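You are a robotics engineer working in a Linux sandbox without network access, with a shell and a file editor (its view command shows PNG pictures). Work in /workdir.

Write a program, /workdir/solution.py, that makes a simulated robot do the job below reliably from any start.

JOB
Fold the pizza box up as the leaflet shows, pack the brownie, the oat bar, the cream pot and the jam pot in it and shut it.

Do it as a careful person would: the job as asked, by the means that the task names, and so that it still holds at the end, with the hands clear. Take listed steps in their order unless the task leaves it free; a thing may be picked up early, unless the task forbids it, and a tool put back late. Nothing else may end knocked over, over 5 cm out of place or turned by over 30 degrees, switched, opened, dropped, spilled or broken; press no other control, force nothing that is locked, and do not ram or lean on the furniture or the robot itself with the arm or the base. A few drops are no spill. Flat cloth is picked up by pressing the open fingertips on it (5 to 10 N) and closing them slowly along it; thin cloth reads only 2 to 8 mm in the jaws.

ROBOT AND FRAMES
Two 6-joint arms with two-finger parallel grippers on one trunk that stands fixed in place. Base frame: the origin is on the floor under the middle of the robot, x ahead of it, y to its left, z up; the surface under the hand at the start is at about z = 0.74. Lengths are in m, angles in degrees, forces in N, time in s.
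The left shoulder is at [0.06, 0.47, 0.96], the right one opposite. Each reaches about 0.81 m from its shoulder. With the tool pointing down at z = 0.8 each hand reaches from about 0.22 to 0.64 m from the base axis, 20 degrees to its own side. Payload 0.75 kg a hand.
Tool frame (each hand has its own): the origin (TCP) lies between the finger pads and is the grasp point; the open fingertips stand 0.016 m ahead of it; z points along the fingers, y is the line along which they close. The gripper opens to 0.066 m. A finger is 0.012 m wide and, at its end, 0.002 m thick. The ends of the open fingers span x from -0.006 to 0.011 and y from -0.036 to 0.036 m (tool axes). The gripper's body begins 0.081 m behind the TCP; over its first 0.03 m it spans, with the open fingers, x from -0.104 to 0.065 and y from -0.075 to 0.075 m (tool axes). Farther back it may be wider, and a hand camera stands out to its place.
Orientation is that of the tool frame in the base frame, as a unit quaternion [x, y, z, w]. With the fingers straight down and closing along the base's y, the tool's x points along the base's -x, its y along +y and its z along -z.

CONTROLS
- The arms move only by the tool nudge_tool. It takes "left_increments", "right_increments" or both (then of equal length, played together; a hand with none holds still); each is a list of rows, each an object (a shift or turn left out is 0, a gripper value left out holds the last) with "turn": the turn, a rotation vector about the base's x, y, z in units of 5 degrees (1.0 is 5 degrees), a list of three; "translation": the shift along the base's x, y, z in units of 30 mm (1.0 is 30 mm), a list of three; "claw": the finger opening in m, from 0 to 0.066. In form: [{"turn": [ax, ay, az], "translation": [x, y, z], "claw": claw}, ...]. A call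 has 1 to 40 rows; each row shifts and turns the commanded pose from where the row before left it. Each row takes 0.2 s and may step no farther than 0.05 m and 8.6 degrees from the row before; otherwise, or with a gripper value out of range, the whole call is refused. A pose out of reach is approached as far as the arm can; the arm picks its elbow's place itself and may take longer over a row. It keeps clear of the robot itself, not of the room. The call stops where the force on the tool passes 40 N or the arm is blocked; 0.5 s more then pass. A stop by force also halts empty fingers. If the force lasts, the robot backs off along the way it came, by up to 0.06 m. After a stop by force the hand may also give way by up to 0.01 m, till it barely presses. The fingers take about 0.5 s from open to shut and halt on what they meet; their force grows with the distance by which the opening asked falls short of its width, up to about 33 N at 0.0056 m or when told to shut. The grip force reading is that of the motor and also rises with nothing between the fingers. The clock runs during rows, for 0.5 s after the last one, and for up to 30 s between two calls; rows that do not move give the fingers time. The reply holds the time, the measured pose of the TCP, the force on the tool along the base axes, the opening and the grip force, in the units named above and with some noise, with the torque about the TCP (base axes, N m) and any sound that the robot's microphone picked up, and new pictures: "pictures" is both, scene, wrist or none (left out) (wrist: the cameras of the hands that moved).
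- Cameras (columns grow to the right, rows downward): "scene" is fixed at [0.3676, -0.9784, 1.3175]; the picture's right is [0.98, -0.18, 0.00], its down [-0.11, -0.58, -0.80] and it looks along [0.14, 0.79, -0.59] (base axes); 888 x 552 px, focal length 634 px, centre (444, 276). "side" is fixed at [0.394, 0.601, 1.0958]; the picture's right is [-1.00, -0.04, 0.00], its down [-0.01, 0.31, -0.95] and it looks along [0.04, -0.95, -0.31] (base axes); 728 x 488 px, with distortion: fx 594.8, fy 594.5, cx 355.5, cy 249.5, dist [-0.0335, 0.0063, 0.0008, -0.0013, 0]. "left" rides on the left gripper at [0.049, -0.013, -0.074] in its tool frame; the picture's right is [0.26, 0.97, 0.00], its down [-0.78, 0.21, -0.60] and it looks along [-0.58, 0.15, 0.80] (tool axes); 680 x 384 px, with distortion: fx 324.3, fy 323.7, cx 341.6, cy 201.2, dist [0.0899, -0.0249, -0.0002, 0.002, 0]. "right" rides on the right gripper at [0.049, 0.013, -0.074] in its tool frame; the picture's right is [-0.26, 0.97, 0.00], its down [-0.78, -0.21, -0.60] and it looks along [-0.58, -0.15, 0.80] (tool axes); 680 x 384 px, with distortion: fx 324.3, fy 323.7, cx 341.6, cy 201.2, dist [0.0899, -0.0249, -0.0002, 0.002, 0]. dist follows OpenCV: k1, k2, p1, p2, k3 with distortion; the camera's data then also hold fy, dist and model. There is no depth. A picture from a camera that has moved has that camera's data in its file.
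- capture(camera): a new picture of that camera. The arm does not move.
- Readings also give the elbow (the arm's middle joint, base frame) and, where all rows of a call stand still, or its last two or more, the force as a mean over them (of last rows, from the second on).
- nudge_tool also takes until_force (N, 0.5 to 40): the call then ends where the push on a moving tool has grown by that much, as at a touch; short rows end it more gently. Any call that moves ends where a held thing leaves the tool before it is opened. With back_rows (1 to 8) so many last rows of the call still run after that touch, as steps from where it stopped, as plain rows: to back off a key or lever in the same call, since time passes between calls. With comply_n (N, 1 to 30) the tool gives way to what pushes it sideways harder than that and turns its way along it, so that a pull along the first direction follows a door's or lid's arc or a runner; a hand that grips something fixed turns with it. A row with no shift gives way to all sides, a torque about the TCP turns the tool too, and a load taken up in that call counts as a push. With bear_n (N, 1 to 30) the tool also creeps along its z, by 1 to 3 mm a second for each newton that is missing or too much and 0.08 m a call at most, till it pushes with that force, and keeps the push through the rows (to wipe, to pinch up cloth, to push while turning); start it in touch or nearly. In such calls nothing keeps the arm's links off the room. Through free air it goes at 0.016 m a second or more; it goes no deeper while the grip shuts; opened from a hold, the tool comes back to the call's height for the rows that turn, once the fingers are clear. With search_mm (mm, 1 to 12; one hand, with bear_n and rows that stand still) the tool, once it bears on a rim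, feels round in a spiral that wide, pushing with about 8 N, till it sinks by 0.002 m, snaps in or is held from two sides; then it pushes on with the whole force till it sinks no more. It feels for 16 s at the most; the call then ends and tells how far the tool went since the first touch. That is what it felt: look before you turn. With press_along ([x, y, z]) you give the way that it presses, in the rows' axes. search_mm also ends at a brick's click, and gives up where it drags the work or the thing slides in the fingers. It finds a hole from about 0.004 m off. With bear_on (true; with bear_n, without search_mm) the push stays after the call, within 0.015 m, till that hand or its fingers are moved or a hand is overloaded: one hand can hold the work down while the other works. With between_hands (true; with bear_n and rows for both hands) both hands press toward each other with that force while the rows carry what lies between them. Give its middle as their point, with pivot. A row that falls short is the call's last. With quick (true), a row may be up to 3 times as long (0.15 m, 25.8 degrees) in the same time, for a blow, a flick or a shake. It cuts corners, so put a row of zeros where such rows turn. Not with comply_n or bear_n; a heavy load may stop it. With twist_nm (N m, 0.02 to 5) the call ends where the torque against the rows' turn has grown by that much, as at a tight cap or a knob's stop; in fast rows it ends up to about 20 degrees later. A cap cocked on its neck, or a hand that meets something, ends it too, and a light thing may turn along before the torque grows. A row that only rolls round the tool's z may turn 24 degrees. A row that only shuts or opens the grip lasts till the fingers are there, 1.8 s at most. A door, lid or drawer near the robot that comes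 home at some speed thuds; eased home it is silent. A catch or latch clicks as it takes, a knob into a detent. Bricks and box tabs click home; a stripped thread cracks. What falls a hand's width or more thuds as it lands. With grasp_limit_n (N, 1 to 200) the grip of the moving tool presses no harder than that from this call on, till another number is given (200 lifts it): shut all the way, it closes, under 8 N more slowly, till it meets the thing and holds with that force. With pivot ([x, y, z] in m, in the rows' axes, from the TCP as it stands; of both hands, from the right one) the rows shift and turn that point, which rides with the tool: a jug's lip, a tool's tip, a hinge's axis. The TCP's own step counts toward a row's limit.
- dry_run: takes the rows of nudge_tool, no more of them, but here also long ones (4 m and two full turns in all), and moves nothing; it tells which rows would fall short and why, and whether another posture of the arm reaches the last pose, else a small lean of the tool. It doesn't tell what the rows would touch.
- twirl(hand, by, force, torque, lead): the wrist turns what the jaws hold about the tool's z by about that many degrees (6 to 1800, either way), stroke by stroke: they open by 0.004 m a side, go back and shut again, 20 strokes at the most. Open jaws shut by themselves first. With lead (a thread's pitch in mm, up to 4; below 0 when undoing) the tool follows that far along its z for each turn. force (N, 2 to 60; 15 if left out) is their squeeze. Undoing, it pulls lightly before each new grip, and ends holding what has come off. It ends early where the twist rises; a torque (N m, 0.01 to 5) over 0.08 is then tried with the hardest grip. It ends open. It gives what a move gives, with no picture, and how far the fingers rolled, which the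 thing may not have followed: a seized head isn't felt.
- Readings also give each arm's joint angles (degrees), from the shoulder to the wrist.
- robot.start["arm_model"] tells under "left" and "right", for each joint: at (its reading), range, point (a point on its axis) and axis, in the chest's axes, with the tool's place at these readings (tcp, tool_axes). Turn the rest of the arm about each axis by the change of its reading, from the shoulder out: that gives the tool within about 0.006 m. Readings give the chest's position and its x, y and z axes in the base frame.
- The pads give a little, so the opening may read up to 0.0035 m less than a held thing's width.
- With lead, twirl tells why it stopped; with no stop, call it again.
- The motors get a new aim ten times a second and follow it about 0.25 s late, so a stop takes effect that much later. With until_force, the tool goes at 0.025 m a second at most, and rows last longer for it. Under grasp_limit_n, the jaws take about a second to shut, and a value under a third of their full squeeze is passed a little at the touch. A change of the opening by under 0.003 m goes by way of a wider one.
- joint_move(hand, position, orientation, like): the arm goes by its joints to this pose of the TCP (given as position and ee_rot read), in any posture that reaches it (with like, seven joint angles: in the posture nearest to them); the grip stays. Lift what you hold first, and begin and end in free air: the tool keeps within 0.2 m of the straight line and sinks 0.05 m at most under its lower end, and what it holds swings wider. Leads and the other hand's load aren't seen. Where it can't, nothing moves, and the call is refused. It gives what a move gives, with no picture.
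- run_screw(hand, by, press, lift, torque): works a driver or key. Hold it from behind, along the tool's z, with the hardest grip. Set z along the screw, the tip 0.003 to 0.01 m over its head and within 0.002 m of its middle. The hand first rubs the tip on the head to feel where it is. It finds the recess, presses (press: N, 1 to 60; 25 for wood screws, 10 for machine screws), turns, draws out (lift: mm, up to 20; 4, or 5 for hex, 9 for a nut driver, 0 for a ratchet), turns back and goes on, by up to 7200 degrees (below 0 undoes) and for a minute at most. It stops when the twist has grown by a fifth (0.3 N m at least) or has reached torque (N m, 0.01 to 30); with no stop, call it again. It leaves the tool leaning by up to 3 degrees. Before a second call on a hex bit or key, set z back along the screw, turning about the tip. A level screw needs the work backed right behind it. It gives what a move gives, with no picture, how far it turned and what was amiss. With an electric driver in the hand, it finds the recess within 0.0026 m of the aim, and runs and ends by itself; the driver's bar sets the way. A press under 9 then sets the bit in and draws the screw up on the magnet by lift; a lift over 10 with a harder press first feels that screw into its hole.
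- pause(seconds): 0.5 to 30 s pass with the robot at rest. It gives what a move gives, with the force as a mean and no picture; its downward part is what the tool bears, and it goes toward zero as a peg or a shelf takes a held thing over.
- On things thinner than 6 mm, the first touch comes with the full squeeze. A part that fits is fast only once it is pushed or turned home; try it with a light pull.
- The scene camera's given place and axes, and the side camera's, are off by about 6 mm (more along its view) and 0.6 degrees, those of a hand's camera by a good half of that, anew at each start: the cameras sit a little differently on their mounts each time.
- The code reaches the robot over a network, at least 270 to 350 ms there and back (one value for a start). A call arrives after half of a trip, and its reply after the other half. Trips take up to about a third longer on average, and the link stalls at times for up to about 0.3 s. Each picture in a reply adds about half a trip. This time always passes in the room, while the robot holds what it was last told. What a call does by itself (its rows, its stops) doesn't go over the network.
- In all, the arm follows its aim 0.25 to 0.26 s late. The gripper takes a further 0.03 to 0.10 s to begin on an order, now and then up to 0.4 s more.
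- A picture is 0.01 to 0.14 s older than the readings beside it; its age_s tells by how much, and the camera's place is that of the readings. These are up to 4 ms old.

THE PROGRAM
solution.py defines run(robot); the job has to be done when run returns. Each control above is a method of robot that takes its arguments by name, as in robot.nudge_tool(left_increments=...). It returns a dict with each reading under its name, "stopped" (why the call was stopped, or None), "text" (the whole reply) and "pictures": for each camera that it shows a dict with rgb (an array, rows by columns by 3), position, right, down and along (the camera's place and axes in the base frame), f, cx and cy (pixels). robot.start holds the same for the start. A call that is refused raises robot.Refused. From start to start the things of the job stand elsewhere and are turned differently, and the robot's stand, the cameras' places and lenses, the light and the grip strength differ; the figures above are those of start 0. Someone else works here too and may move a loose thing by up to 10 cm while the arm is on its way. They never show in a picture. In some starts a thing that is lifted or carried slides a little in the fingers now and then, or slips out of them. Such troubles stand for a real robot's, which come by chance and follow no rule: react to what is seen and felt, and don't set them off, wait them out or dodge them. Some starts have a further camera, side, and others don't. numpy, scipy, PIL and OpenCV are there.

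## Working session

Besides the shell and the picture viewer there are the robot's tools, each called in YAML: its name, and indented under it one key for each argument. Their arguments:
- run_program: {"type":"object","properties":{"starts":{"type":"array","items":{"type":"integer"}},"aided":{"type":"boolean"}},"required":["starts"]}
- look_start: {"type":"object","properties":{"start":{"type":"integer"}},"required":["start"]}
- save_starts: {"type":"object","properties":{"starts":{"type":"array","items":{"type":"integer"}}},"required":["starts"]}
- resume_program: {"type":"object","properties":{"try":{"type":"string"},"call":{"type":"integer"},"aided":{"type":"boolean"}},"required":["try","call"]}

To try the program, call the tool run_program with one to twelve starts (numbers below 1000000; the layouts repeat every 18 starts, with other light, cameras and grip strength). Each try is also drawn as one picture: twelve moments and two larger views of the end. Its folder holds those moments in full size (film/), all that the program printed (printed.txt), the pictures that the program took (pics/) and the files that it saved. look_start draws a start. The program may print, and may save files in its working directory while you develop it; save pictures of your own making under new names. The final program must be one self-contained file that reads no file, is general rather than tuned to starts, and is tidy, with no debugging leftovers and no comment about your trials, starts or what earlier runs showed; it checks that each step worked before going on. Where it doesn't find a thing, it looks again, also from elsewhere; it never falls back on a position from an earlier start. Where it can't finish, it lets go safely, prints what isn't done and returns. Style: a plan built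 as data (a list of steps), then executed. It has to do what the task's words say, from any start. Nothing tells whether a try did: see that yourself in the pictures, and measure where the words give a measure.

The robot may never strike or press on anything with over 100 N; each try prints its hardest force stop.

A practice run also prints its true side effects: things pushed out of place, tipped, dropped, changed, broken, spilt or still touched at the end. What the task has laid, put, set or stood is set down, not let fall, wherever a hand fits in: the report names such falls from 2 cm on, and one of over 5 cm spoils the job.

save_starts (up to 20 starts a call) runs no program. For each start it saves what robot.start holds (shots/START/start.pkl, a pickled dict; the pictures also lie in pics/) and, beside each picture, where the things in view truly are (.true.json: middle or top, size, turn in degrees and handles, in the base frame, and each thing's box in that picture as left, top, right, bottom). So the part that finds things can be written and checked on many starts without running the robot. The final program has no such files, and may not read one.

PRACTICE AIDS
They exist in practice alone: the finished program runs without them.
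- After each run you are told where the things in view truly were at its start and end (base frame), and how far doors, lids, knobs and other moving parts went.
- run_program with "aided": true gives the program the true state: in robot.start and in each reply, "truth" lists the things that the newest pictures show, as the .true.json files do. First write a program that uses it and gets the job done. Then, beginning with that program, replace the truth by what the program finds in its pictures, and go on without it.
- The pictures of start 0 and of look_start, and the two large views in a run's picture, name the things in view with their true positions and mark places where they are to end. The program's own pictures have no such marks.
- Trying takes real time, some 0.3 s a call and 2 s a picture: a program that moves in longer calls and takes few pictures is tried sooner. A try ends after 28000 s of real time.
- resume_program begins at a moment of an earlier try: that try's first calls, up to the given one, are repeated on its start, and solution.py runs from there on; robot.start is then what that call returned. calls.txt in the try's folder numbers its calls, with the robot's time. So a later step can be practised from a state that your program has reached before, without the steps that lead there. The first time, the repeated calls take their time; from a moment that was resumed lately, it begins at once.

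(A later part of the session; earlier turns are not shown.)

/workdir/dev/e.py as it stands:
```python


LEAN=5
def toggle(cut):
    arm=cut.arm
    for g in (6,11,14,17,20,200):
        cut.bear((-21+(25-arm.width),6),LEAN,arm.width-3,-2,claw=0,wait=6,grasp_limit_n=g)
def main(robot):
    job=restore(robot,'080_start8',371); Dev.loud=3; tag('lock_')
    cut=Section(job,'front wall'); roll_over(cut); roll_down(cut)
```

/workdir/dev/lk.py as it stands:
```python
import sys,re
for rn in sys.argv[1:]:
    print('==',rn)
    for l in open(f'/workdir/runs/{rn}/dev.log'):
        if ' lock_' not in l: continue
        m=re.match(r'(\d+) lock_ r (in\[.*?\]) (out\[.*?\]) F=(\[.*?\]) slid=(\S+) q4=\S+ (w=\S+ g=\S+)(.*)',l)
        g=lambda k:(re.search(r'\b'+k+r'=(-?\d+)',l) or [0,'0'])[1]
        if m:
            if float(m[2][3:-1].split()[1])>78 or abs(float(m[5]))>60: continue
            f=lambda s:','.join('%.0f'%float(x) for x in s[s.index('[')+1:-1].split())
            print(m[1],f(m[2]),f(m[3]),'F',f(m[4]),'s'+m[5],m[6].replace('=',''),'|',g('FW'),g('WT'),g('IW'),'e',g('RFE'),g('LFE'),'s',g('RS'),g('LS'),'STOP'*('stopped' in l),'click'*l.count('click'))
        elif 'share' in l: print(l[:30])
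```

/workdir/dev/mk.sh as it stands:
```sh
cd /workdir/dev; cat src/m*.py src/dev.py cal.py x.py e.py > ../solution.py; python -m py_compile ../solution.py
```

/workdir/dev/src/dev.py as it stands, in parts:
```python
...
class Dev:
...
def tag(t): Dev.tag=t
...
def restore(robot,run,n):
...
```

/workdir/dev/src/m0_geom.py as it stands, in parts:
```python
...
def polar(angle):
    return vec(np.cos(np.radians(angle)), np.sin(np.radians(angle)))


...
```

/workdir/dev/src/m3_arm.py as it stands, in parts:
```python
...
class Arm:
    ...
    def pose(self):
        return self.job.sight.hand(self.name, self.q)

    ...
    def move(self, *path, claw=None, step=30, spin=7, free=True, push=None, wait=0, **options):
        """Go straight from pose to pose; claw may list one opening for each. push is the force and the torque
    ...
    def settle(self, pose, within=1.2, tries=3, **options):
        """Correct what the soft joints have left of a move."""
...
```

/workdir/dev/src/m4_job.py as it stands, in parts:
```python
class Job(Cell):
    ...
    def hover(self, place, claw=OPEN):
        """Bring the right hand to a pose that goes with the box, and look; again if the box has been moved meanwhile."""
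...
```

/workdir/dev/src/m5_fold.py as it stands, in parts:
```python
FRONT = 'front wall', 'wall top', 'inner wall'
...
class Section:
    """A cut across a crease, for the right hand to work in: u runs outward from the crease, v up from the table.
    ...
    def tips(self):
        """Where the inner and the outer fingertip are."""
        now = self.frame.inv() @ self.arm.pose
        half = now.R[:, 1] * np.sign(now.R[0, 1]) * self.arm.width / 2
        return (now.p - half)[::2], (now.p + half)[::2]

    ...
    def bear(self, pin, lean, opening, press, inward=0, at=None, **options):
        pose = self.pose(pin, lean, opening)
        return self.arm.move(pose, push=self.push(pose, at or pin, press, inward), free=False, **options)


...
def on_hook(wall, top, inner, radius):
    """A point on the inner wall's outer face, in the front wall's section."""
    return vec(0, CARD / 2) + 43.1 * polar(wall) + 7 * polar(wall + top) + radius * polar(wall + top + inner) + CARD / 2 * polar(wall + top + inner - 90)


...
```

resume_program:
  try: "080_start8"
  call: 371
  aided: true

```text
start 8: the program ran to its end; ended at 822 s after 24 calls; force stops 0; side effects: snack box front is still touched; snack box inner is still touched; picture: runs/085_start8/film.png
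truly, at the start (base frame, m): pizza box middle [0.384, -0.217, 0.741], turned -175.0 degrees; brownie middle [0.508, 0.075, 0.757], turned -169.0 degrees; pizza box inside top [0.384, -0.219, 0.743], turned -175.0 degrees; oat bar middle [0.415, 0.067, 0.755], turned -86.0 degrees; cream pot middle [0.495, 0.184, 0.755], turned -173.0 degrees; jam pot middle [0.405, 0.173, 0.755], turned -173.0 degrees; pizza box right front ear middle [0.267, -0.111, 0.741], turned to -0.0 degrees (shut 90.0, open 0.0); pizza box front wall middle [0.374, -0.104, 0.741], turned to -0.0 degrees (shut 90.0, open 0.0); pizza box right side middle [0.276, -0.226, 0.741], turned to 0.0 degrees (shut 90.0, open 0.0); pizza box wall top middle [0.372, -0.08, 0.741], turned to 0.0 degrees (shut 90.0, open 0.0); pizza box inner wall middle [0.37, -0.055, 0.741], turned to 0.0 degrees (shut 90.0, open 0.0); pizza box left front ear middle [0.482, -0.093, 0.741], turned to -0.0 degrees (shut 90.0, open 0.0); pizza box left side middle [0.491, -0.208, 0.741], turned to 0.0 degrees (shut 90.0, open 0.0); pizza box right back ear middle [0.285, -0.338, 0.741], turned to 0.0 degrees (shut 90.0, open 0.0); pizza box back wall middle [0.393, -0.33, 0.741], turned to -0.0 degrees (shut 90.0, open 0.0); pizza box left back ear middle [0.5, -0.321, 0.741], turned to 0.0 degrees (shut 90.0, open 0.0)
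truly, at the end (base frame, m): pizza box middle [0.383, -0.281, 0.741], turned 176.0 degrees; brownie middle [0.508, 0.075, 0.757], turned -169.0 degrees; pizza box inside top [0.383, -0.283, 0.743], turned 176.0 degrees; oat bar middle [0.415, 0.067, 0.755], turned -86.0 degrees; cream pot middle [0.495, 0.184, 0.755], turned -173.0 degrees; jam pot middle [0.405, 0.173, 0.755], turned -173.0 degrees; pizza box front wall middle [0.39, -0.19, 0.763], turned to 90.0 degrees (shut 90.0, open 0.0); pizza box inner wall middle [0.389, -0.196, 0.765], turned to 108.5 degrees (shut 90.0, open 0.0); pizza box wall top middle [0.389, -0.193, 0.786], turned to 71.6 degrees (shut 90.0, open 0.0); pizza box right front ear middle [0.33, -0.189, 0.763], turned to 89.6 degrees (shut 90.0, open 0.0); pizza box left side middle [0.47, -0.287, 0.763], turned to 89.1 degrees (shut 90.0, open 0.0); pizza box right side middle [0.297, -0.275, 0.763], turned to 89.4 degrees (shut 90.0, open 0.0); pizza box left back ear middle [0.439, -0.375, 0.763], turned to 86.9 degrees (shut 90.0, open 0.0); pizza box right back ear middle [0.314, -0.366, 0.763], turned to 86.6 degrees (shut 90.0, open 0.0); pizza box back wall middle [0.375, -0.394, 0.741], turned to 0.0 degrees (shut 90.0, open 0.0); blue tea towel middle [0.3, 0.444, 0.767], its own corners [[0.359, 0.524, 0.75], [0.309, 0.477, 0.745], [0.218, 0.362, 0.746], [0.335, 0.455, 0.773]], 19% lying open
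truly, parts that move: pizza box right front ear turns from 90 (shut) to 0 (open) degrees: -0 at the start, -0 to 103.4 on the way, 89.6 at the end; pizza box front wall turns from 90 (shut) to 0 (open) degrees: -0 at the start, -0 to 90 on the way, 90 at the end; pizza box right side turns from 90 (shut) to 0 (open) degrees: 0 at the start, 0 to 91.3 on the way, 89.4 at the end; pizza box wall top turns from 90 (shut) to 0 (open) degrees: 0 at the start, 0 to 97 on the way, 71.6 at the end; pizza box inner wall turns from 90 (shut) to 0 (open) degrees: 0 at the start, 0 to 108.7 on the way, 108.5 at the end; pizza box left front ear turns from 90 (shut) to 0 (open) degrees: -0 at the start, -0 to 106.9 on the way, 89.6 at the end; pizza box left side turns from 90 (shut) to 0 (open) degrees: 0 at the start, 0 to 91.9 on the way, 89.1 at the end; pizza box right back ear turns from 90 (shut) to 0 (open) degrees: 0 at the start, 0 to 87 on the way, 86.6 at the end
394 lock_ r in[-12.1   4.4] out[-3.   5.1] F=[-5.  6.  3.] slid=1 q4=9,43 w=9.1 g=13   FW=90 IW=109 LBE=87 LFE=90 LS=89 RBE=87 RFE=90 RS=89 WT=72 box=[ 383. -281.  741.] 176.0 tilt=0
END FW=90 IW=109 LBE=87 LFE=90 LS=89 RBE=87 RFE=90 RS=89 WT=72 box=[ 383. -281.  741.] 176.0 tilt=0
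```

```bash
cd /workdir/dev; python lk.py 085_start8 | tail -n +8 | cut -c1-100
```

```text
379 -38,42 18,30 F -5,3,5 s5 w58.1 g1 | 86 95 6 e 103 107 s 91 92  
380 -34,41 6,32 F 8,-7,3 s9 w41.3 g7 | 86 94 10 e 89 105 s 89 92  
381 -34,39 6,33 F 9,-4,14 s9 w40.8 g6 | 86 92 14 e 89 105 s 89 92  
382 -34,39 6,33 F 4,-1,13 s9 w40.8 g5 | 86 91 15 e 89 104 s 89 92  
383 -34,39 6,33 F 6,-1,19 s9 w40.8 g5 | 86 91 15 e 89 103 s 89 92  
384 -34,38 6,33 F 4,0,20 s9 w40.6 g5 | 86 91 16 e 89 102 s 89 92  
385 -34,38 6,32 F 6,0,21 s9 w40.3 g5 | 86 91 18 e 89 101 s 89 92  
386 -40,11 -7,7 F 2,-0,5 s-4 w32.9 g4 | 88 90 56 e 89 89 s 89 89  
387 -37,3 -9,2 F 3,-1,8 s-5 w28.1 g6 | 88 97 56 e 90 90 s 90 90  
388 -31,3 -2,5 F -1,3,19 s1 w29.0 g7 | 88 97 55 e 90 90 s 90 90  
389 -31,3 -2,5 F 2,-2,2 s2 w29.0 g7 | 88 97 55 e 90 90 s 90 90  
390 -30,3 -2,5 F 1,-1,0 s2 w28.8 g11 | 88 97 55 e 90 90 s 90 90  
391 -28,3 -3,5 F 2,-1,0 s-0 w25.0 g12 | 88 97 61 e 90 90 s 90 90  
392 -26,3 -1,5 F -5,5,2 s2 w24.2 g16 | 88 95 64 e 90 90 s 90 90  
393 -19,4 -2,5 F -2,3,3 s2 w17.3 g18 | 89 77 92 e 90 90 s 90 90  
394 -12,4 -3,5 F -5,6,3 s1 w9.1 g13 | 90 72 109 e 90 90 s 89 89  
```

```bash
cd /workdir/dev; cat > x.py <<'E'


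def roll_over(cut):
    """Bring the inner wall over the ears with the inner finger, till the outer one can come down behind the front wall."""
    job, arm, opening = cut.job, cut.arm, 58
    start = wall, top, inner = [job.sight.angles[name] for name in FRONT]

    def behind(angles, clear=0):
        lean = np.interp(angles[0], [62, 90], [30, -20])
        return cut.pose(on_hook(*angles, 40.7) - 9 * polar(max(sum(angles), 150)) + 2 * polar(lean) + clear * polar(60), lean, opening)

    job.hover(lambda: behind(start, 30), claw=opening)
    arm.move(behind(start, 30), behind(start, 8), step=12, claw=opening)
    arm.settle(behind(start, 4))
    for angles in [(wall + 1, top + 12, 9), (62, 76, 8), (70, 76, 8), (80, 76, 8), (90, 76, 7)]:
        arm.move(behind(angles), step=4, wait=1)


def roll_down(cut):
    """With the outer finger behind the front wall, lead the inner wall down, pinch the two together and press the tabs home."""
    arm, press = cut.arm, 3
    arm.move(cut.pose((-38, 49), -20, 51), cut.pose((-39, 47), -20, 44), claw=[51, 44], step=3, wait=1)
    for height, lean, opening in [(41, -15, 42), (34, -9, 40), (26, -5, 35), (17, 0, 29), (5, LEAN, 26)]:
        for _ in range(5):
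            cut.bear((1 - opening, height), lean, opening, press, claw=0, grasp_limit_n=6, step=3, wait=1)
            high = cut.tips()[0][1] - height
            press = np.clip(press + 0.7 * high, 0, 26)
            if high < 3:
                break
    toggle(cut)
E
sed -i 's/^LEAN=5/LEAN=9/' e.py; sh mk.sh
```

```text
(no output)
```

resume_program:
  try: "080_start8"
  call: 371
  aided: true

```text
start 8: the program ran to its end; ended at 821 s after 24 calls; force stops 0; side effects: snack box is still touched; snack box front is still touched; snack box inner is still touched; picture: runs/086_start8/film.png
truly, at the start (base frame, m): pizza box middle [0.384, -0.217, 0.741], turned -175.0 degrees; brownie middle [0.508, 0.075, 0.757], turned -169.0 degrees; pizza box inside top [0.384, -0.219, 0.743], turned -175.0 degrees; oat bar middle [0.415, 0.067, 0.755], turned -86.0 degrees; cream pot middle [0.495, 0.184, 0.755], turned -173.0 degrees; jam pot middle [0.405, 0.173, 0.755], turned -173.0 degrees; pizza box right front ear middle [0.267, -0.111, 0.741], turned to -0.0 degrees (shut 90.0, open 0.0); pizza box front wall middle [0.374, -0.104, 0.741], turned to -0.0 degrees (shut 90.0, open 0.0); pizza box right side middle [0.276, -0.226, 0.741], turned to 0.0 degrees (shut 90.0, open 0.0); pizza box wall top middle [0.372, -0.08, 0.741], turned to 0.0 degrees (shut 90.0, open 0.0); pizza box inner wall middle [0.37, -0.055, 0.741], turned to 0.0 degrees (shut 90.0, open 0.0); pizza box left front ear middle [0.482, -0.093, 0.741], turned to -0.0 degrees (shut 90.0, open 0.0); pizza box left side middle [0.491, -0.208, 0.741], turned to 0.0 degrees (shut 90.0, open 0.0); pizza box right back ear middle [0.285, -0.338, 0.741], turned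 to 0.0 degrees (shut 90.0, open 0.0); pizza box back wall middle [0.393, -0.33, 0.741], turned to -0.0 degrees (shut 90.0, open 0.0); pizza box left back ear middle [0.5, -0.321, 0.741], turned to 0.0 degrees (shut 90.0, open 0.0)
truly, at the end (base frame, m): pizza box middle [0.383, -0.278, 0.743], turned 176.0 degrees; brownie middle [0.508, 0.075, 0.757], turned -169.0 degrees; pizza box inside top [0.383, -0.28, 0.745], turned 176.0 degrees; oat bar middle [0.415, 0.067, 0.755], turned -86.0 degrees; cream pot middle [0.495, 0.184, 0.755], turned -173.0 degrees; jam pot middle [0.405, 0.173, 0.755], turned -173.0 degrees; pizza box front wall middle [0.389, -0.187, 0.766], turned to 90.6 degrees (shut 90.0, open 0.0); pizza box inner wall middle [0.389, -0.194, 0.769], turned to 108.7 degrees (shut 90.0, open 0.0); pizza box wall top middle [0.389, -0.191, 0.789], turned to 71.4 degrees (shut 90.0, open 0.0); pizza box right front ear middle [0.329, -0.186, 0.767], turned to 90.0 degrees (shut 90.0, open 0.0); pizza box left side middle [0.47, -0.284, 0.765], turned to 88.2 degrees (shut 90.0, open 0.0); pizza box right side middle [0.296, -0.273, 0.765], turned to 88.2 degrees (shut 90.0, open 0.0); pizza box left back ear middle [0.44, -0.372, 0.764], turned to 87.0 degrees (shut 90.0, open 0.0); pizza box right back ear middle [0.314, -0.364, 0.764], turned to 86.7 degrees (shut 90.0, open 0.0); pizza box back wall middle [0.375, -0.391, 0.741], turned to 1.1 degrees (shut 90.0, open 0.0); blue tea towel middle [0.3, 0.444, 0.767], its own corners [[0.359, 0.524, 0.75], [0.309, 0.477, 0.745], [0.218, 0.362, 0.746], [0.335, 0.455, 0.773]], 19% lying open
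truly, parts that move: pizza box right front ear turns from 90 (shut) to 0 (open) degrees: -0 at the start, -0 to 96.6 on the way, 90 at the end; pizza box front wall turns from 90 (shut) to 0 (open) degrees: -0 at the start, -0 to 90.6 on the way, 90.6 at the end; pizza box right side turns from 90 (shut) to 0 (open) degrees: 0 at the start, 0 to 90.7 on the way, 88.2 at the end; pizza box wall top turns from 90 (shut) to 0 (open) degrees: 0 at the start, 0 to 96.9 on the way, 71.4 at the end; pizza box inner wall turns from 90 (shut) to 0 (open) degrees: 0 at the start, 0 to 109.4 on the way, 108.7 at the end; pizza box left front ear turns from 90 (shut) to 0 (open) degrees: -0 at the start, -0 to 100.9 on the way, 90 at the end; pizza box left side turns from 90 (shut) to 0 (open) degrees: 0 at the start, 0 to 92.3 on the way, 88.2 at the end; pizza box right back ear turns from 90 (shut) to 0 (open) degrees: 0 at the start, 0 to 87 on the way, 86.7 at the end
394 lock_ r in[-8.7  6.3] out[0.6 7.7] F=[-6.  5.  4.] slid=4 q4=15,39 w=9.4 g=22   BW=1 FW=91 IW=109 LBE=87 LFE=90 LS=88 RBE=87 RFE=90 RS=88 WT=71 box=[ 383. -278.  743.] 176.0 tilt=1
END BW=1 FW=91 IW=109 LBE=87 LFE=90 LS=88 RBE=87 RFE=90 RS=88 WT=71 box=[ 383. -278.  743.] 176.0 tilt=1
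```

```bash
cd /workdir/dev; python lk.py 086_start8 | cut -c1-100
```

```text
== 086_start8
373 22,77 72,106 F 0,-0,3 s7 w58.1 g0 | 50 62 1 e 84 83 s 86 85  
374 7,65 57,94 F 1,-1,4 s7 w57.8 g0 | 48 83 2 e 84 83 s 86 85  
375 -8,60 42,89 F 5,-5,-3 s6 w57.8 g0 | 58 88 3 e 85 84 s 85 84  
376 -16,66 40,82 F -4,6,2 s-0 w57.8 g0 | 61 80 3 e 85 84 s 85 84  
377 -28,58 30,56 F -5,5,4 s-1 w58.1 g0 | 66 90 3 e 86 86 s 85 84  
378 -37,53 18,33 F -6,3,5 s-1 w58.3 g1 | 76 90 5 e 96 99 s 86 85  
379 -38,45 3,30 F 9,-7,3 s-1 w43.7 g0 | 77 97 7 e 95 99 s 90 90  
380 -40,42 0,32 F 7,-6,5 s-1 w41.3 g5 | 79 93 15 e 97 101 s 91 91  
381 -40,39 -0,32 F 2,-2,12 s-1 w40.6 g6 | 80 88 24 e 89 101 s 90 92  
382 -40,38 -0,32 F 2,-3,14 s-1 w40.3 g6 | 80 88 25 e 89 100 s 90 92  
383 -40,38 -0,32 F 1,-0,17 s-1 w40.3 g6 | 81 88 25 e 89 100 s 90 92  
384 -40,38 -1,32 F 0,0,19 s-1 w40.1 g6 | 81 86 28 e 89 100 s 90 92  
385 -40,37 -1,31 F -2,1,19 s-1 w39.6 g4 | 82 83 33 e 89 100 s 89 92  
386 -40,16 -7,13 F 1,-1,4 s-3 w33.1 g2 | 87 82 62 e 89 89 s 89 89  
387 -34,7 -11,7 F 1,-1,12 s-7 w23.5 g6 | 88 94 65 e 90 90 s 90 90  
388 -29,3 -4,6 F 1,-3,5 s-1 w25.4 g7 | 90 89 70 e 90 90 s 89 89  
389 -23,6 2,9 F -0,0,-1 s4 w25.0 g7 | 90 89 70 e 90 90 s 89 89  
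390 -22,6 3,10 F -1,0,0 s5 w24.7 g10 | 90 88 71 e 90 90 s 89 89  
391 -21,7 3,10 F 0,-1,-0 s6 w24.2 g12 | 91 86 73 e 90 90 s 89 89  
392 -19,7 3,11 F 1,-1,2 s6 w22.3 g14 | 91 82 80 e 90 90 s 89 89  
393 -12,8 -3,10 F -0,-1,4 s1 w9.1 g22 | 91 71 109 e 90 90 s 88 88  
394 -9,6 1,8 F -6,5,4 s4 w9.4 g22 | 91 71 109 e 90 90 s 88 88  
```

```bash
cd /workdir/dev; cat > x.py <<'E'


def roll_down(cut):
    """With the outer finger behind the front wall, lead the inner wall down, pinch the two together and press the tabs home."""
    arm, press = cut.arm, 5
    arm.move(cut.pose((-37, 41), -12, 51), cut.pose((-38, 40), -12, 44), claw=[51, 44], step=3, wait=1)
    for height, lean, opening in [(34, -9, 39), (26, -5, 34), (17, 0, 28), (5, LEAN, 26)]:
        for _ in range(5):
            cut.bear((2 - opening, height), lean, opening, press, claw=0, grasp_limit_n=6, step=3, wait=1)
            high = cut.tips()[0][1] - height
            press = np.clip(press + 0.7 * high, 0, 26)
            if high < 3:
                break
    toggle(cut)
E
cat > e.py <<'E'


LEAN=7
def toggle(cut):
    arm=cut.arm
    def go(lean,press,v=6,out=0,**kw):
        cut.bear((2-arm.width,v),lean,arm.width-1,press,-out,claw=0,wait=4,spin=3,grasp_limit_n=12,**kw)
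    go(7,-2); go(7,-2); go(18,-2); go(6,-2); go(18,-2); go(6,-2); go(-6,-2); go(7,-2)
    go(-14,18,7,at=(2,0)); go(-14,22,7,12,at=(2,0)); go(-14,22,7,18,at=(2,0)); go(7,-2)
def main(robot):
    job=restore(robot,'080_start8',371); Dev.loud=3; tag('lock_')
    cut=Section(job,'front wall'); roll_over(cut); roll_down(cut)
E
sh mk.sh
```

```text
(no output)
```

resume_program:
  try: "080_start8"
  call: 371
  aided: true

```text
start 8: the program ran to its end; ended at 837 s after 29 calls; force stops 0; side effects: snack box front is still touched; snack box inner is still touched; picture: runs/087_start8/film.png
truly, at the start (base frame, m): pizza box middle [0.384, -0.217, 0.741], turned -175.0 degrees; brownie middle [0.508, 0.075, 0.757], turned -169.0 degrees; pizza box inside top [0.384, -0.219, 0.743], turned -175.0 degrees; oat bar middle [0.415, 0.067, 0.755], turned -86.0 degrees; cream pot middle [0.495, 0.184, 0.755], turned -173.0 degrees; jam pot middle [0.405, 0.173, 0.755], turned -173.0 degrees; pizza box right front ear middle [0.267, -0.111, 0.741], turned to -0.0 degrees (shut 90.0, open 0.0); pizza box front wall middle [0.374, -0.104, 0.741], turned to -0.0 degrees (shut 90.0, open 0.0); pizza box right side middle [0.276, -0.226, 0.741], turned to 0.0 degrees (shut 90.0, open 0.0); pizza box wall top middle [0.372, -0.08, 0.741], turned to 0.0 degrees (shut 90.0, open 0.0); pizza box inner wall middle [0.37, -0.055, 0.741], turned to 0.0 degrees (shut 90.0, open 0.0); pizza box left front ear middle [0.482, -0.093, 0.741], turned to -0.0 degrees (shut 90.0, open 0.0); pizza box left side middle [0.491, -0.208, 0.741], turned to 0.0 degrees (shut 90.0, open 0.0); pizza box right back ear middle [0.285, -0.338, 0.741], turned to 0.0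 degrees (shut 90.0, open 0.0); pizza box back wall middle [0.393, -0.33, 0.741], turned to -0.0 degrees (shut 90.0, open 0.0); pizza box left back ear middle [0.5, -0.321, 0.741], turned to 0.0 degrees (shut 90.0, open 0.0)
truly, at the end (base frame, m): pizza box middle [0.385, -0.28, 0.741], turned 177.0 degrees; brownie middle [0.508, 0.075, 0.757], turned -169.0 degrees; pizza box inside top [0.384, -0.281, 0.743], turned 177.0 degrees; oat bar middle [0.415, 0.067, 0.755], turned -86.0 degrees; cream pot middle [0.495, 0.184, 0.755], turned -173.0 degrees; jam pot middle [0.405, 0.173, 0.755], turned -173.0 degrees; pizza box inner wall middle [0.389, -0.197, 0.766], turned to 102.9 degrees (shut 90.0, open 0.0); pizza box front wall middle [0.39, -0.188, 0.763], turned to 89.8 degrees (shut 90.0, open 0.0); pizza box wall top middle [0.39, -0.191, 0.786], turned to 70.4 degrees (shut 90.0, open 0.0); pizza box right front ear middle [0.33, -0.188, 0.764], turned to 89.6 degrees (shut 90.0, open 0.0); pizza box left side middle [0.472, -0.285, 0.763], turned to 88.1 degrees (shut 90.0, open 0.0); pizza box right side middle [0.298, -0.274, 0.763], turned to 88.5 degrees (shut 90.0, open 0.0); pizza box left back ear middle [0.442, -0.373, 0.764], turned to 87.0 degrees (shut 90.0, open 0.0); pizza box right back ear middle [0.317, -0.365, 0.764], turned to 86.7 degrees (shut 90.0, open 0.0); pizza box back wall middle [0.378, -0.393, 0.741], turned to 0.0 degrees (shut 90.0, open 0.0); blue tea towel middle [0.3, 0.444, 0.767], its own corners [[0.359, 0.524, 0.75], [0.309, 0.477, 0.745], [0.218, 0.362, 0.746], [0.335, 0.455, 0.773]], 19% lying open
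truly, parts that move: pizza box right front ear turns from 90 (shut) to 0 (open) degrees: -0 at the start, -0 to 99.2 on the way, 89.6 at the end; pizza box front wall turns from 90 (shut) to 0 (open) degrees: -0 at the start, -0 to 90.7 on the way, 89.8 at the end; pizza box right side turns from 90 (shut) to 0 (open) degrees: 0 at the start, 0 to 91 on the way, 88.5 at the end; pizza box wall top turns from 90 (shut) to 0 (open) degrees: 0 at the start, 0 to 97.9 on the way, 70.4 at the end; pizza box inner wall turns from 90 (shut) to 0 (open) degrees: 0 at the start, 0 to 102.9 on the way, 102.9 at the end; pizza box left front ear turns from 90 (shut) to 0 (open) degrees: -0 at the start, -0 to 103.1 on the way, 89.9 at the end; pizza box left side turns from 90 (shut) to 0 (open) degrees: 0 at the start, 0 to 92 on the way, 88.1 at the end; pizza box right back ear turns from 90 (shut) to 0 (open) degrees: 0 at the start, 0 to 87 on the way, 86.7 at the end
399 lock_ r in[-15.    3.4] out[-0.5  5.1] F=[ 4. -3. -0.] slid=3 q4=12,41 w=14.6 g=10   FW=90 IW=102 LBE=87 LFE=90 LS=88 RBE=87 RFE=90 RS=88 WT=70 box=[ 384. -279.  742.] 177.0 tilt=0
END FW=90 IW=103 LBE=87 LFE=90 LS=88 RBE=87 RFE=90 RS=88 WT=70 box=[ 385. -280.  741.] 177.0 tilt=0
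```

```bash
cd /workdir/dev; python lk.py 087_start8 | tail -n +7 | cut -c1-100
```

```text
378 -36,46 22,38 F -5,4,5 s4 w58.1 g1 | 82 94 5 e 98 102 s 89 90  
379 -37,42 20,30 F -5,5,6 s4 w58.1 g1 | 84 96 6 e 99 103 s 91 91  
380 -36,40 7,31 F 9,-7,3 s6 w43.9 g0 | 85 95 10 e 89 102 s 90 92  
381 -36,39 4,33 F 7,-3,14 s6 w40.1 g5 | 85 93 15 e 89 101 s 90 92  
382 -36,38 4,32 F 3,1,12 s6 w40.1 g4 | 85 92 16 e 89 101 s 90 92  
383 -36,38 4,32 F 0,2,18 s6 w39.8 g5 | 85 92 17 e 89 100 s 90 92  
384 -36,37 4,31 F 5,-1,19 s6 w39.6 g4 | 85 91 20 e 89 99 s 89 92  
385 -38,16 -6,12 F 4,-1,8 s-1 w32.4 g3 | 88 98 44 e 90 90 s 90 90  
386 -33,4 -7,4 F 5,-5,-2 s-3 w25.2 g6 | 88 98 59 e 90 90 s 90 90  
387 -29,3 -2,6 F 2,-3,6 s-0 w26.4 g7 | 89 97 59 e 90 90 s 90 90  
388 -28,3 -2,6 F 2,-1,-1 s-0 w26.2 g10 | 89 97 60 e 90 90 s 90 90  
389 -28,3 -2,6 F 2,-2,-1 s-0 w26.2 g11 | 89 97 60 e 90 90 s 90 90  
390 -28,4 2,14 F 4,-4,2 s-0 w31.9 g12 | 91 93 63 e 91 90 s 90 90  
391 -29,4 -4,6 F -3,3,2 s-2 w24.7 g10 | 88 94 65 e 90 90 s 90 90  
392 -28,3 1,13 F 6,-5,1 s-2 w30.5 g11 | 91 87 72 e 92 92 s 89 89  
393 -27,4 -4,6 F -3,4,4 s-2 w23.0 g11 | 88 89 73 e 90 90 s 89 89  
394 -23,5 -2,3 F -6,4,6 s3 w21.6 g10 | 88 88 74 e 90 90 s 89 89  
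395 -24,3 -1,6 F 4,-6,-1 s2 w23.0 g11 | 90 85 76 e 90 90 s 89 89  
396 -25,6 -5,1 F -4,3,20 s1 w20.4 g11 | 88 85 78 e 90 90 s 89 89  
397 -20,5 -4,1 F -13,0,26 s1 w16.6 g10 | 89 76 93 e 90 90 s 89 89  
398 -15,5 -1,1 F -19,-0,28 s4 w14.6 g10 | 89 73 98 e 90 90 s 89 89  
399 -15,3 -0,5 F 4,-3,-0 s3 w14.6 g10 | 90 70 102 e 90 90 s 88 88  
```

```bash
cd /workdir/dev; cat > e.py <<'E'


LEAN=7
def toggle(cut):
    arm=cut.arm
    def go(lean,press,out=0,**kw):
        low=max(6,-np.sin(np.radians(lean))*arm.width)
        cut.bear((2-arm.width,low),lean,arm.width-1,press,-out,claw=0,wait=4,spin=3,grasp_limit_n=200,**kw)
    cut.bear((-36,5),0,38,3,claw=38,wait=3,grasp_limit_n=200)
    go(7,-2); go(18,-2); go(6,-2)
    go(-14,10,0,at=(2,0)); go(-25,10,0,at=(2,0));  go(-25,10,0,at=(2,0)); go(-10,5); go(7,-2);  go(7,-2)
def main(robot):
    job=restore(robot,'080_start8',371); Dev.loud=3; tag('lock_')
    cut=Section(job,'front wall'); roll_over(cut); roll_down(cut)
E
sh mk.sh
```

```text
(no output)
```

resume_program:
  try: "080_start8"
  call: 371
  aided: true

```text
start 8: the program ran to its end; ended at 833 s after 28 calls; force stops 0; side effects: snack box is still touched; snack box front is still touched; snack box roll is still touched; snack box inner is still touched; picture: runs/088_start8/film.png
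truly, at the start (base frame, m): pizza box middle [0.384, -0.217, 0.741], turned -175.0 degrees; brownie middle [0.508, 0.075, 0.757], turned -169.0 degrees; pizza box inside top [0.384, -0.219, 0.743], turned -175.0 degrees; oat bar middle [0.415, 0.067, 0.755], turned -86.0 degrees; cream pot middle [0.495, 0.184, 0.755], turned -173.0 degrees; jam pot middle [0.405, 0.173, 0.755], turned -173.0 degrees; pizza box right front ear middle [0.267, -0.111, 0.741], turned to -0.0 degrees (shut 90.0, open 0.0); pizza box front wall middle [0.374, -0.104, 0.741], turned to -0.0 degrees (shut 90.0, open 0.0); pizza box right side middle [0.276, -0.226, 0.741], turned to 0.0 degrees (shut 90.0, open 0.0); pizza box wall top middle [0.372, -0.08, 0.741], turned to 0.0 degrees (shut 90.0, open 0.0); pizza box inner wall middle [0.37, -0.055, 0.741], turned to 0.0 degrees (shut 90.0, open 0.0); pizza box left front ear middle [0.482, -0.093, 0.741], turned to -0.0 degrees (shut 90.0, open 0.0); pizza box left side middle [0.491, -0.208, 0.741], turned to 0.0 degrees (shut 90.0, open 0.0); pizza box right back ear middle [0.285, -0.338, 0.741], turned to 0.0 degrees (shut 90.0, open 0.0); pizza box back wall middle [0.393, -0.33, 0.741], turned to -0.0 degrees (shut 90.0, open 0.0); pizza box left back ear middle [0.5, -0.321, 0.741], turned to 0.0 degrees (shut 90.0, open 0.0)
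truly, at the end (base frame, m): pizza box middle [0.382, -0.304, 0.742], turned 176.0 degrees; brownie middle [0.508, 0.075, 0.757], turned -169.0 degrees; pizza box inside top [0.382, -0.306, 0.743], turned 176.0 degrees; oat bar middle [0.415, 0.067, 0.755], turned -86.0 degrees; cream pot middle [0.495, 0.184, 0.755], turned -173.0 degrees; jam pot middle [0.405, 0.173, 0.755], turned -173.0 degrees; pizza box front wall middle [0.389, -0.201, 0.76], turned to 55.7 degrees (shut 90.0, open 0.0); pizza box wall top middle [0.39, -0.19, 0.781], turned to 59.4 degrees (shut 90.0, open 0.0); pizza box inner wall middle [0.389, -0.212, 0.788], turned to 51.9 degrees (shut 90.0, open 0.0); pizza box left front ear middle [0.45, -0.218, 0.766], turned to 83.6 degrees (shut 90.0, open 0.0); pizza box right front ear middle [0.327, -0.209, 0.766], turned to 83.3 degrees (shut 90.0, open 0.0); pizza box left side middle [0.471, -0.31, 0.763], turned to 83.8 degrees (shut 90.0, open 0.0); pizza box right side middle [0.294, -0.298, 0.763], turned to 83.9 degrees (shut 90.0, open 0.0); pizza box left back ear middle [0.44, -0.398, 0.765], turned to 86.9 degrees (shut 90.0, open 0.0); pizza box right back ear middle [0.312, -0.389, 0.766], turned to 86.6 degrees (shut 90.0, open 0.0); pizza box back wall middle [0.374, -0.417, 0.742], turned to 0.0 degrees (shut 90.0, open 0.0)
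truly, parts that move: pizza box right front ear turns from 90 (shut) to 0 (open) degrees: -0 at the start, -0 to 100.3 on the way, 83.3 at the end; pizza box front wall turns from 90 (shut) to 0 (open) degrees: -0 at the start, -0 to 89.1 on the way, 55.7 at the end; pizza box right side turns from 90 (shut) to 0 (open) degrees: 0 at the start, 0 to 91.2 on the way, 83.9 at the end; pizza box wall top turns from 90 (shut) to 0 (open) degrees: 0 at the start, 0 to 97.9 on the way, 59.4 at the end; pizza box inner wall turns from 90 (shut) to 0 (open) degrees: 0 at the start, 0 to 53.8 on the way, 51.9 at the end; pizza box left front ear turns from 90 (shut) to 0 (open) degrees: -0 at the start, -0 to 103.9 on the way, 83.6 at the end; pizza box left side turns from 90 (shut) to 0 (open) degrees: 0 at the start, 0 to 92 on the way, 83.8 at the end; pizza box right back ear turns from 90 (shut) to 0 (open) degrees: 0 at the start, 0 to 87 on the way, 86.6 at the end
398 lock_ r in[-35.5   3.1] out[-2.   7.1] F=[0. 2. 0.] slid=-22 q4=13,40 w=33.8 g=18   FW=56 IW=52 LBE=87 LFE=84 LS=84 RBE=87 RFE=83 RS=84 WT=59 box=[ 382. -304.  742.] 176.0 tilt=0
END FW=56 IW=52 LBE=87 LFE=84 LS=84 RBE=87 RFE=83 RS=84 WT=59 box=[ 382. -304.  742.] 176.0 tilt=0
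```

```bash
cd /workdir/dev; python lk.py 088_start8 | tail -n +9 | cut -c1-100
```

```text
380 -36,41 8,32 F 9,-7,4 s6 w43.9 g0 | 84 95 10 e 89 103 s 90 92  
381 -35,39 5,33 F 7,-3,14 s6 w40.6 g5 | 84 92 15 e 89 102 s 90 92  
382 -35,39 5,33 F 6,-3,16 s6 w40.3 g4 | 85 92 15 e 89 102 s 90 92  
383 -35,38 4,32 F 2,0,19 s6 w40.3 g5 | 85 92 17 e 89 101 s 89 92  
384 -35,37 4,32 F 5,-2,21 s6 w40.1 g4 | 85 91 20 e 89 100 s 89 92  
385 -35,36 4,30 F 8,-2,20 s6 w39.4 g6 | 85 89 24 e 89 99 s 89 92  
386 -39,14 -7,10 F 2,-1,7 s-3 w32.2 g5 | 88 98 46 e 90 90 s 90 90  
387 -35,3 -6,2 F 5,-5,1 s-2 w28.8 g5 | 88 98 54 e 90 90 s 90 90  
388 -31,3 -0,6 F 2,-2,4 s2 w30.5 g7 | 89 97 53 e 90 90 s 90 90  
389 -39,3 1,3 F -4,3,9 s3 w39.6 g6 | 81 68 27 e 89 88 s 87 86  
390 -40,3 -2,7 F 6,-4,1 s2 w38.4 g20 | 89 55 35 e 90 91 s 87 86  
391 -39,3 -5,14 F 3,-5,-0 s-13 w35.0 g20 | 82 52 44 e 89 88 s 87 86  
392 -36,3 -1,7 F -4,5,2 s-19 w34.8 g20 | 58 61 49 e 86 85 s 87 85  
393 -34,9 -1,1 F -4,6,19 s-18 w34.6 g19 | 41 58 49 e 82 81 s 86 85  
394 -32,16 -0,2 F -2,4,19 s-15 w34.6 g20 | 37 51 49 e 81 81 s 86 85  
395 -32,16 -0,2 F -1,3,18 s-14 w34.6 g19 | 37 51 49 e 81 81 s 86 85  
396 -35,7 -0,1 F 8,-5,10 s-20 w34.6 g19 | 42 60 50 e 81 81 s 85 85  
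397 -36,3 -2,7 F 6,-5,1 s-22 w33.8 g18 | 56 60 52 e 83 84 s 84 84  
398 -36,3 -2,7 F 0,2,0 s-22 w33.8 g18 | 56 59 52 e 83 84 s 84 84  
```

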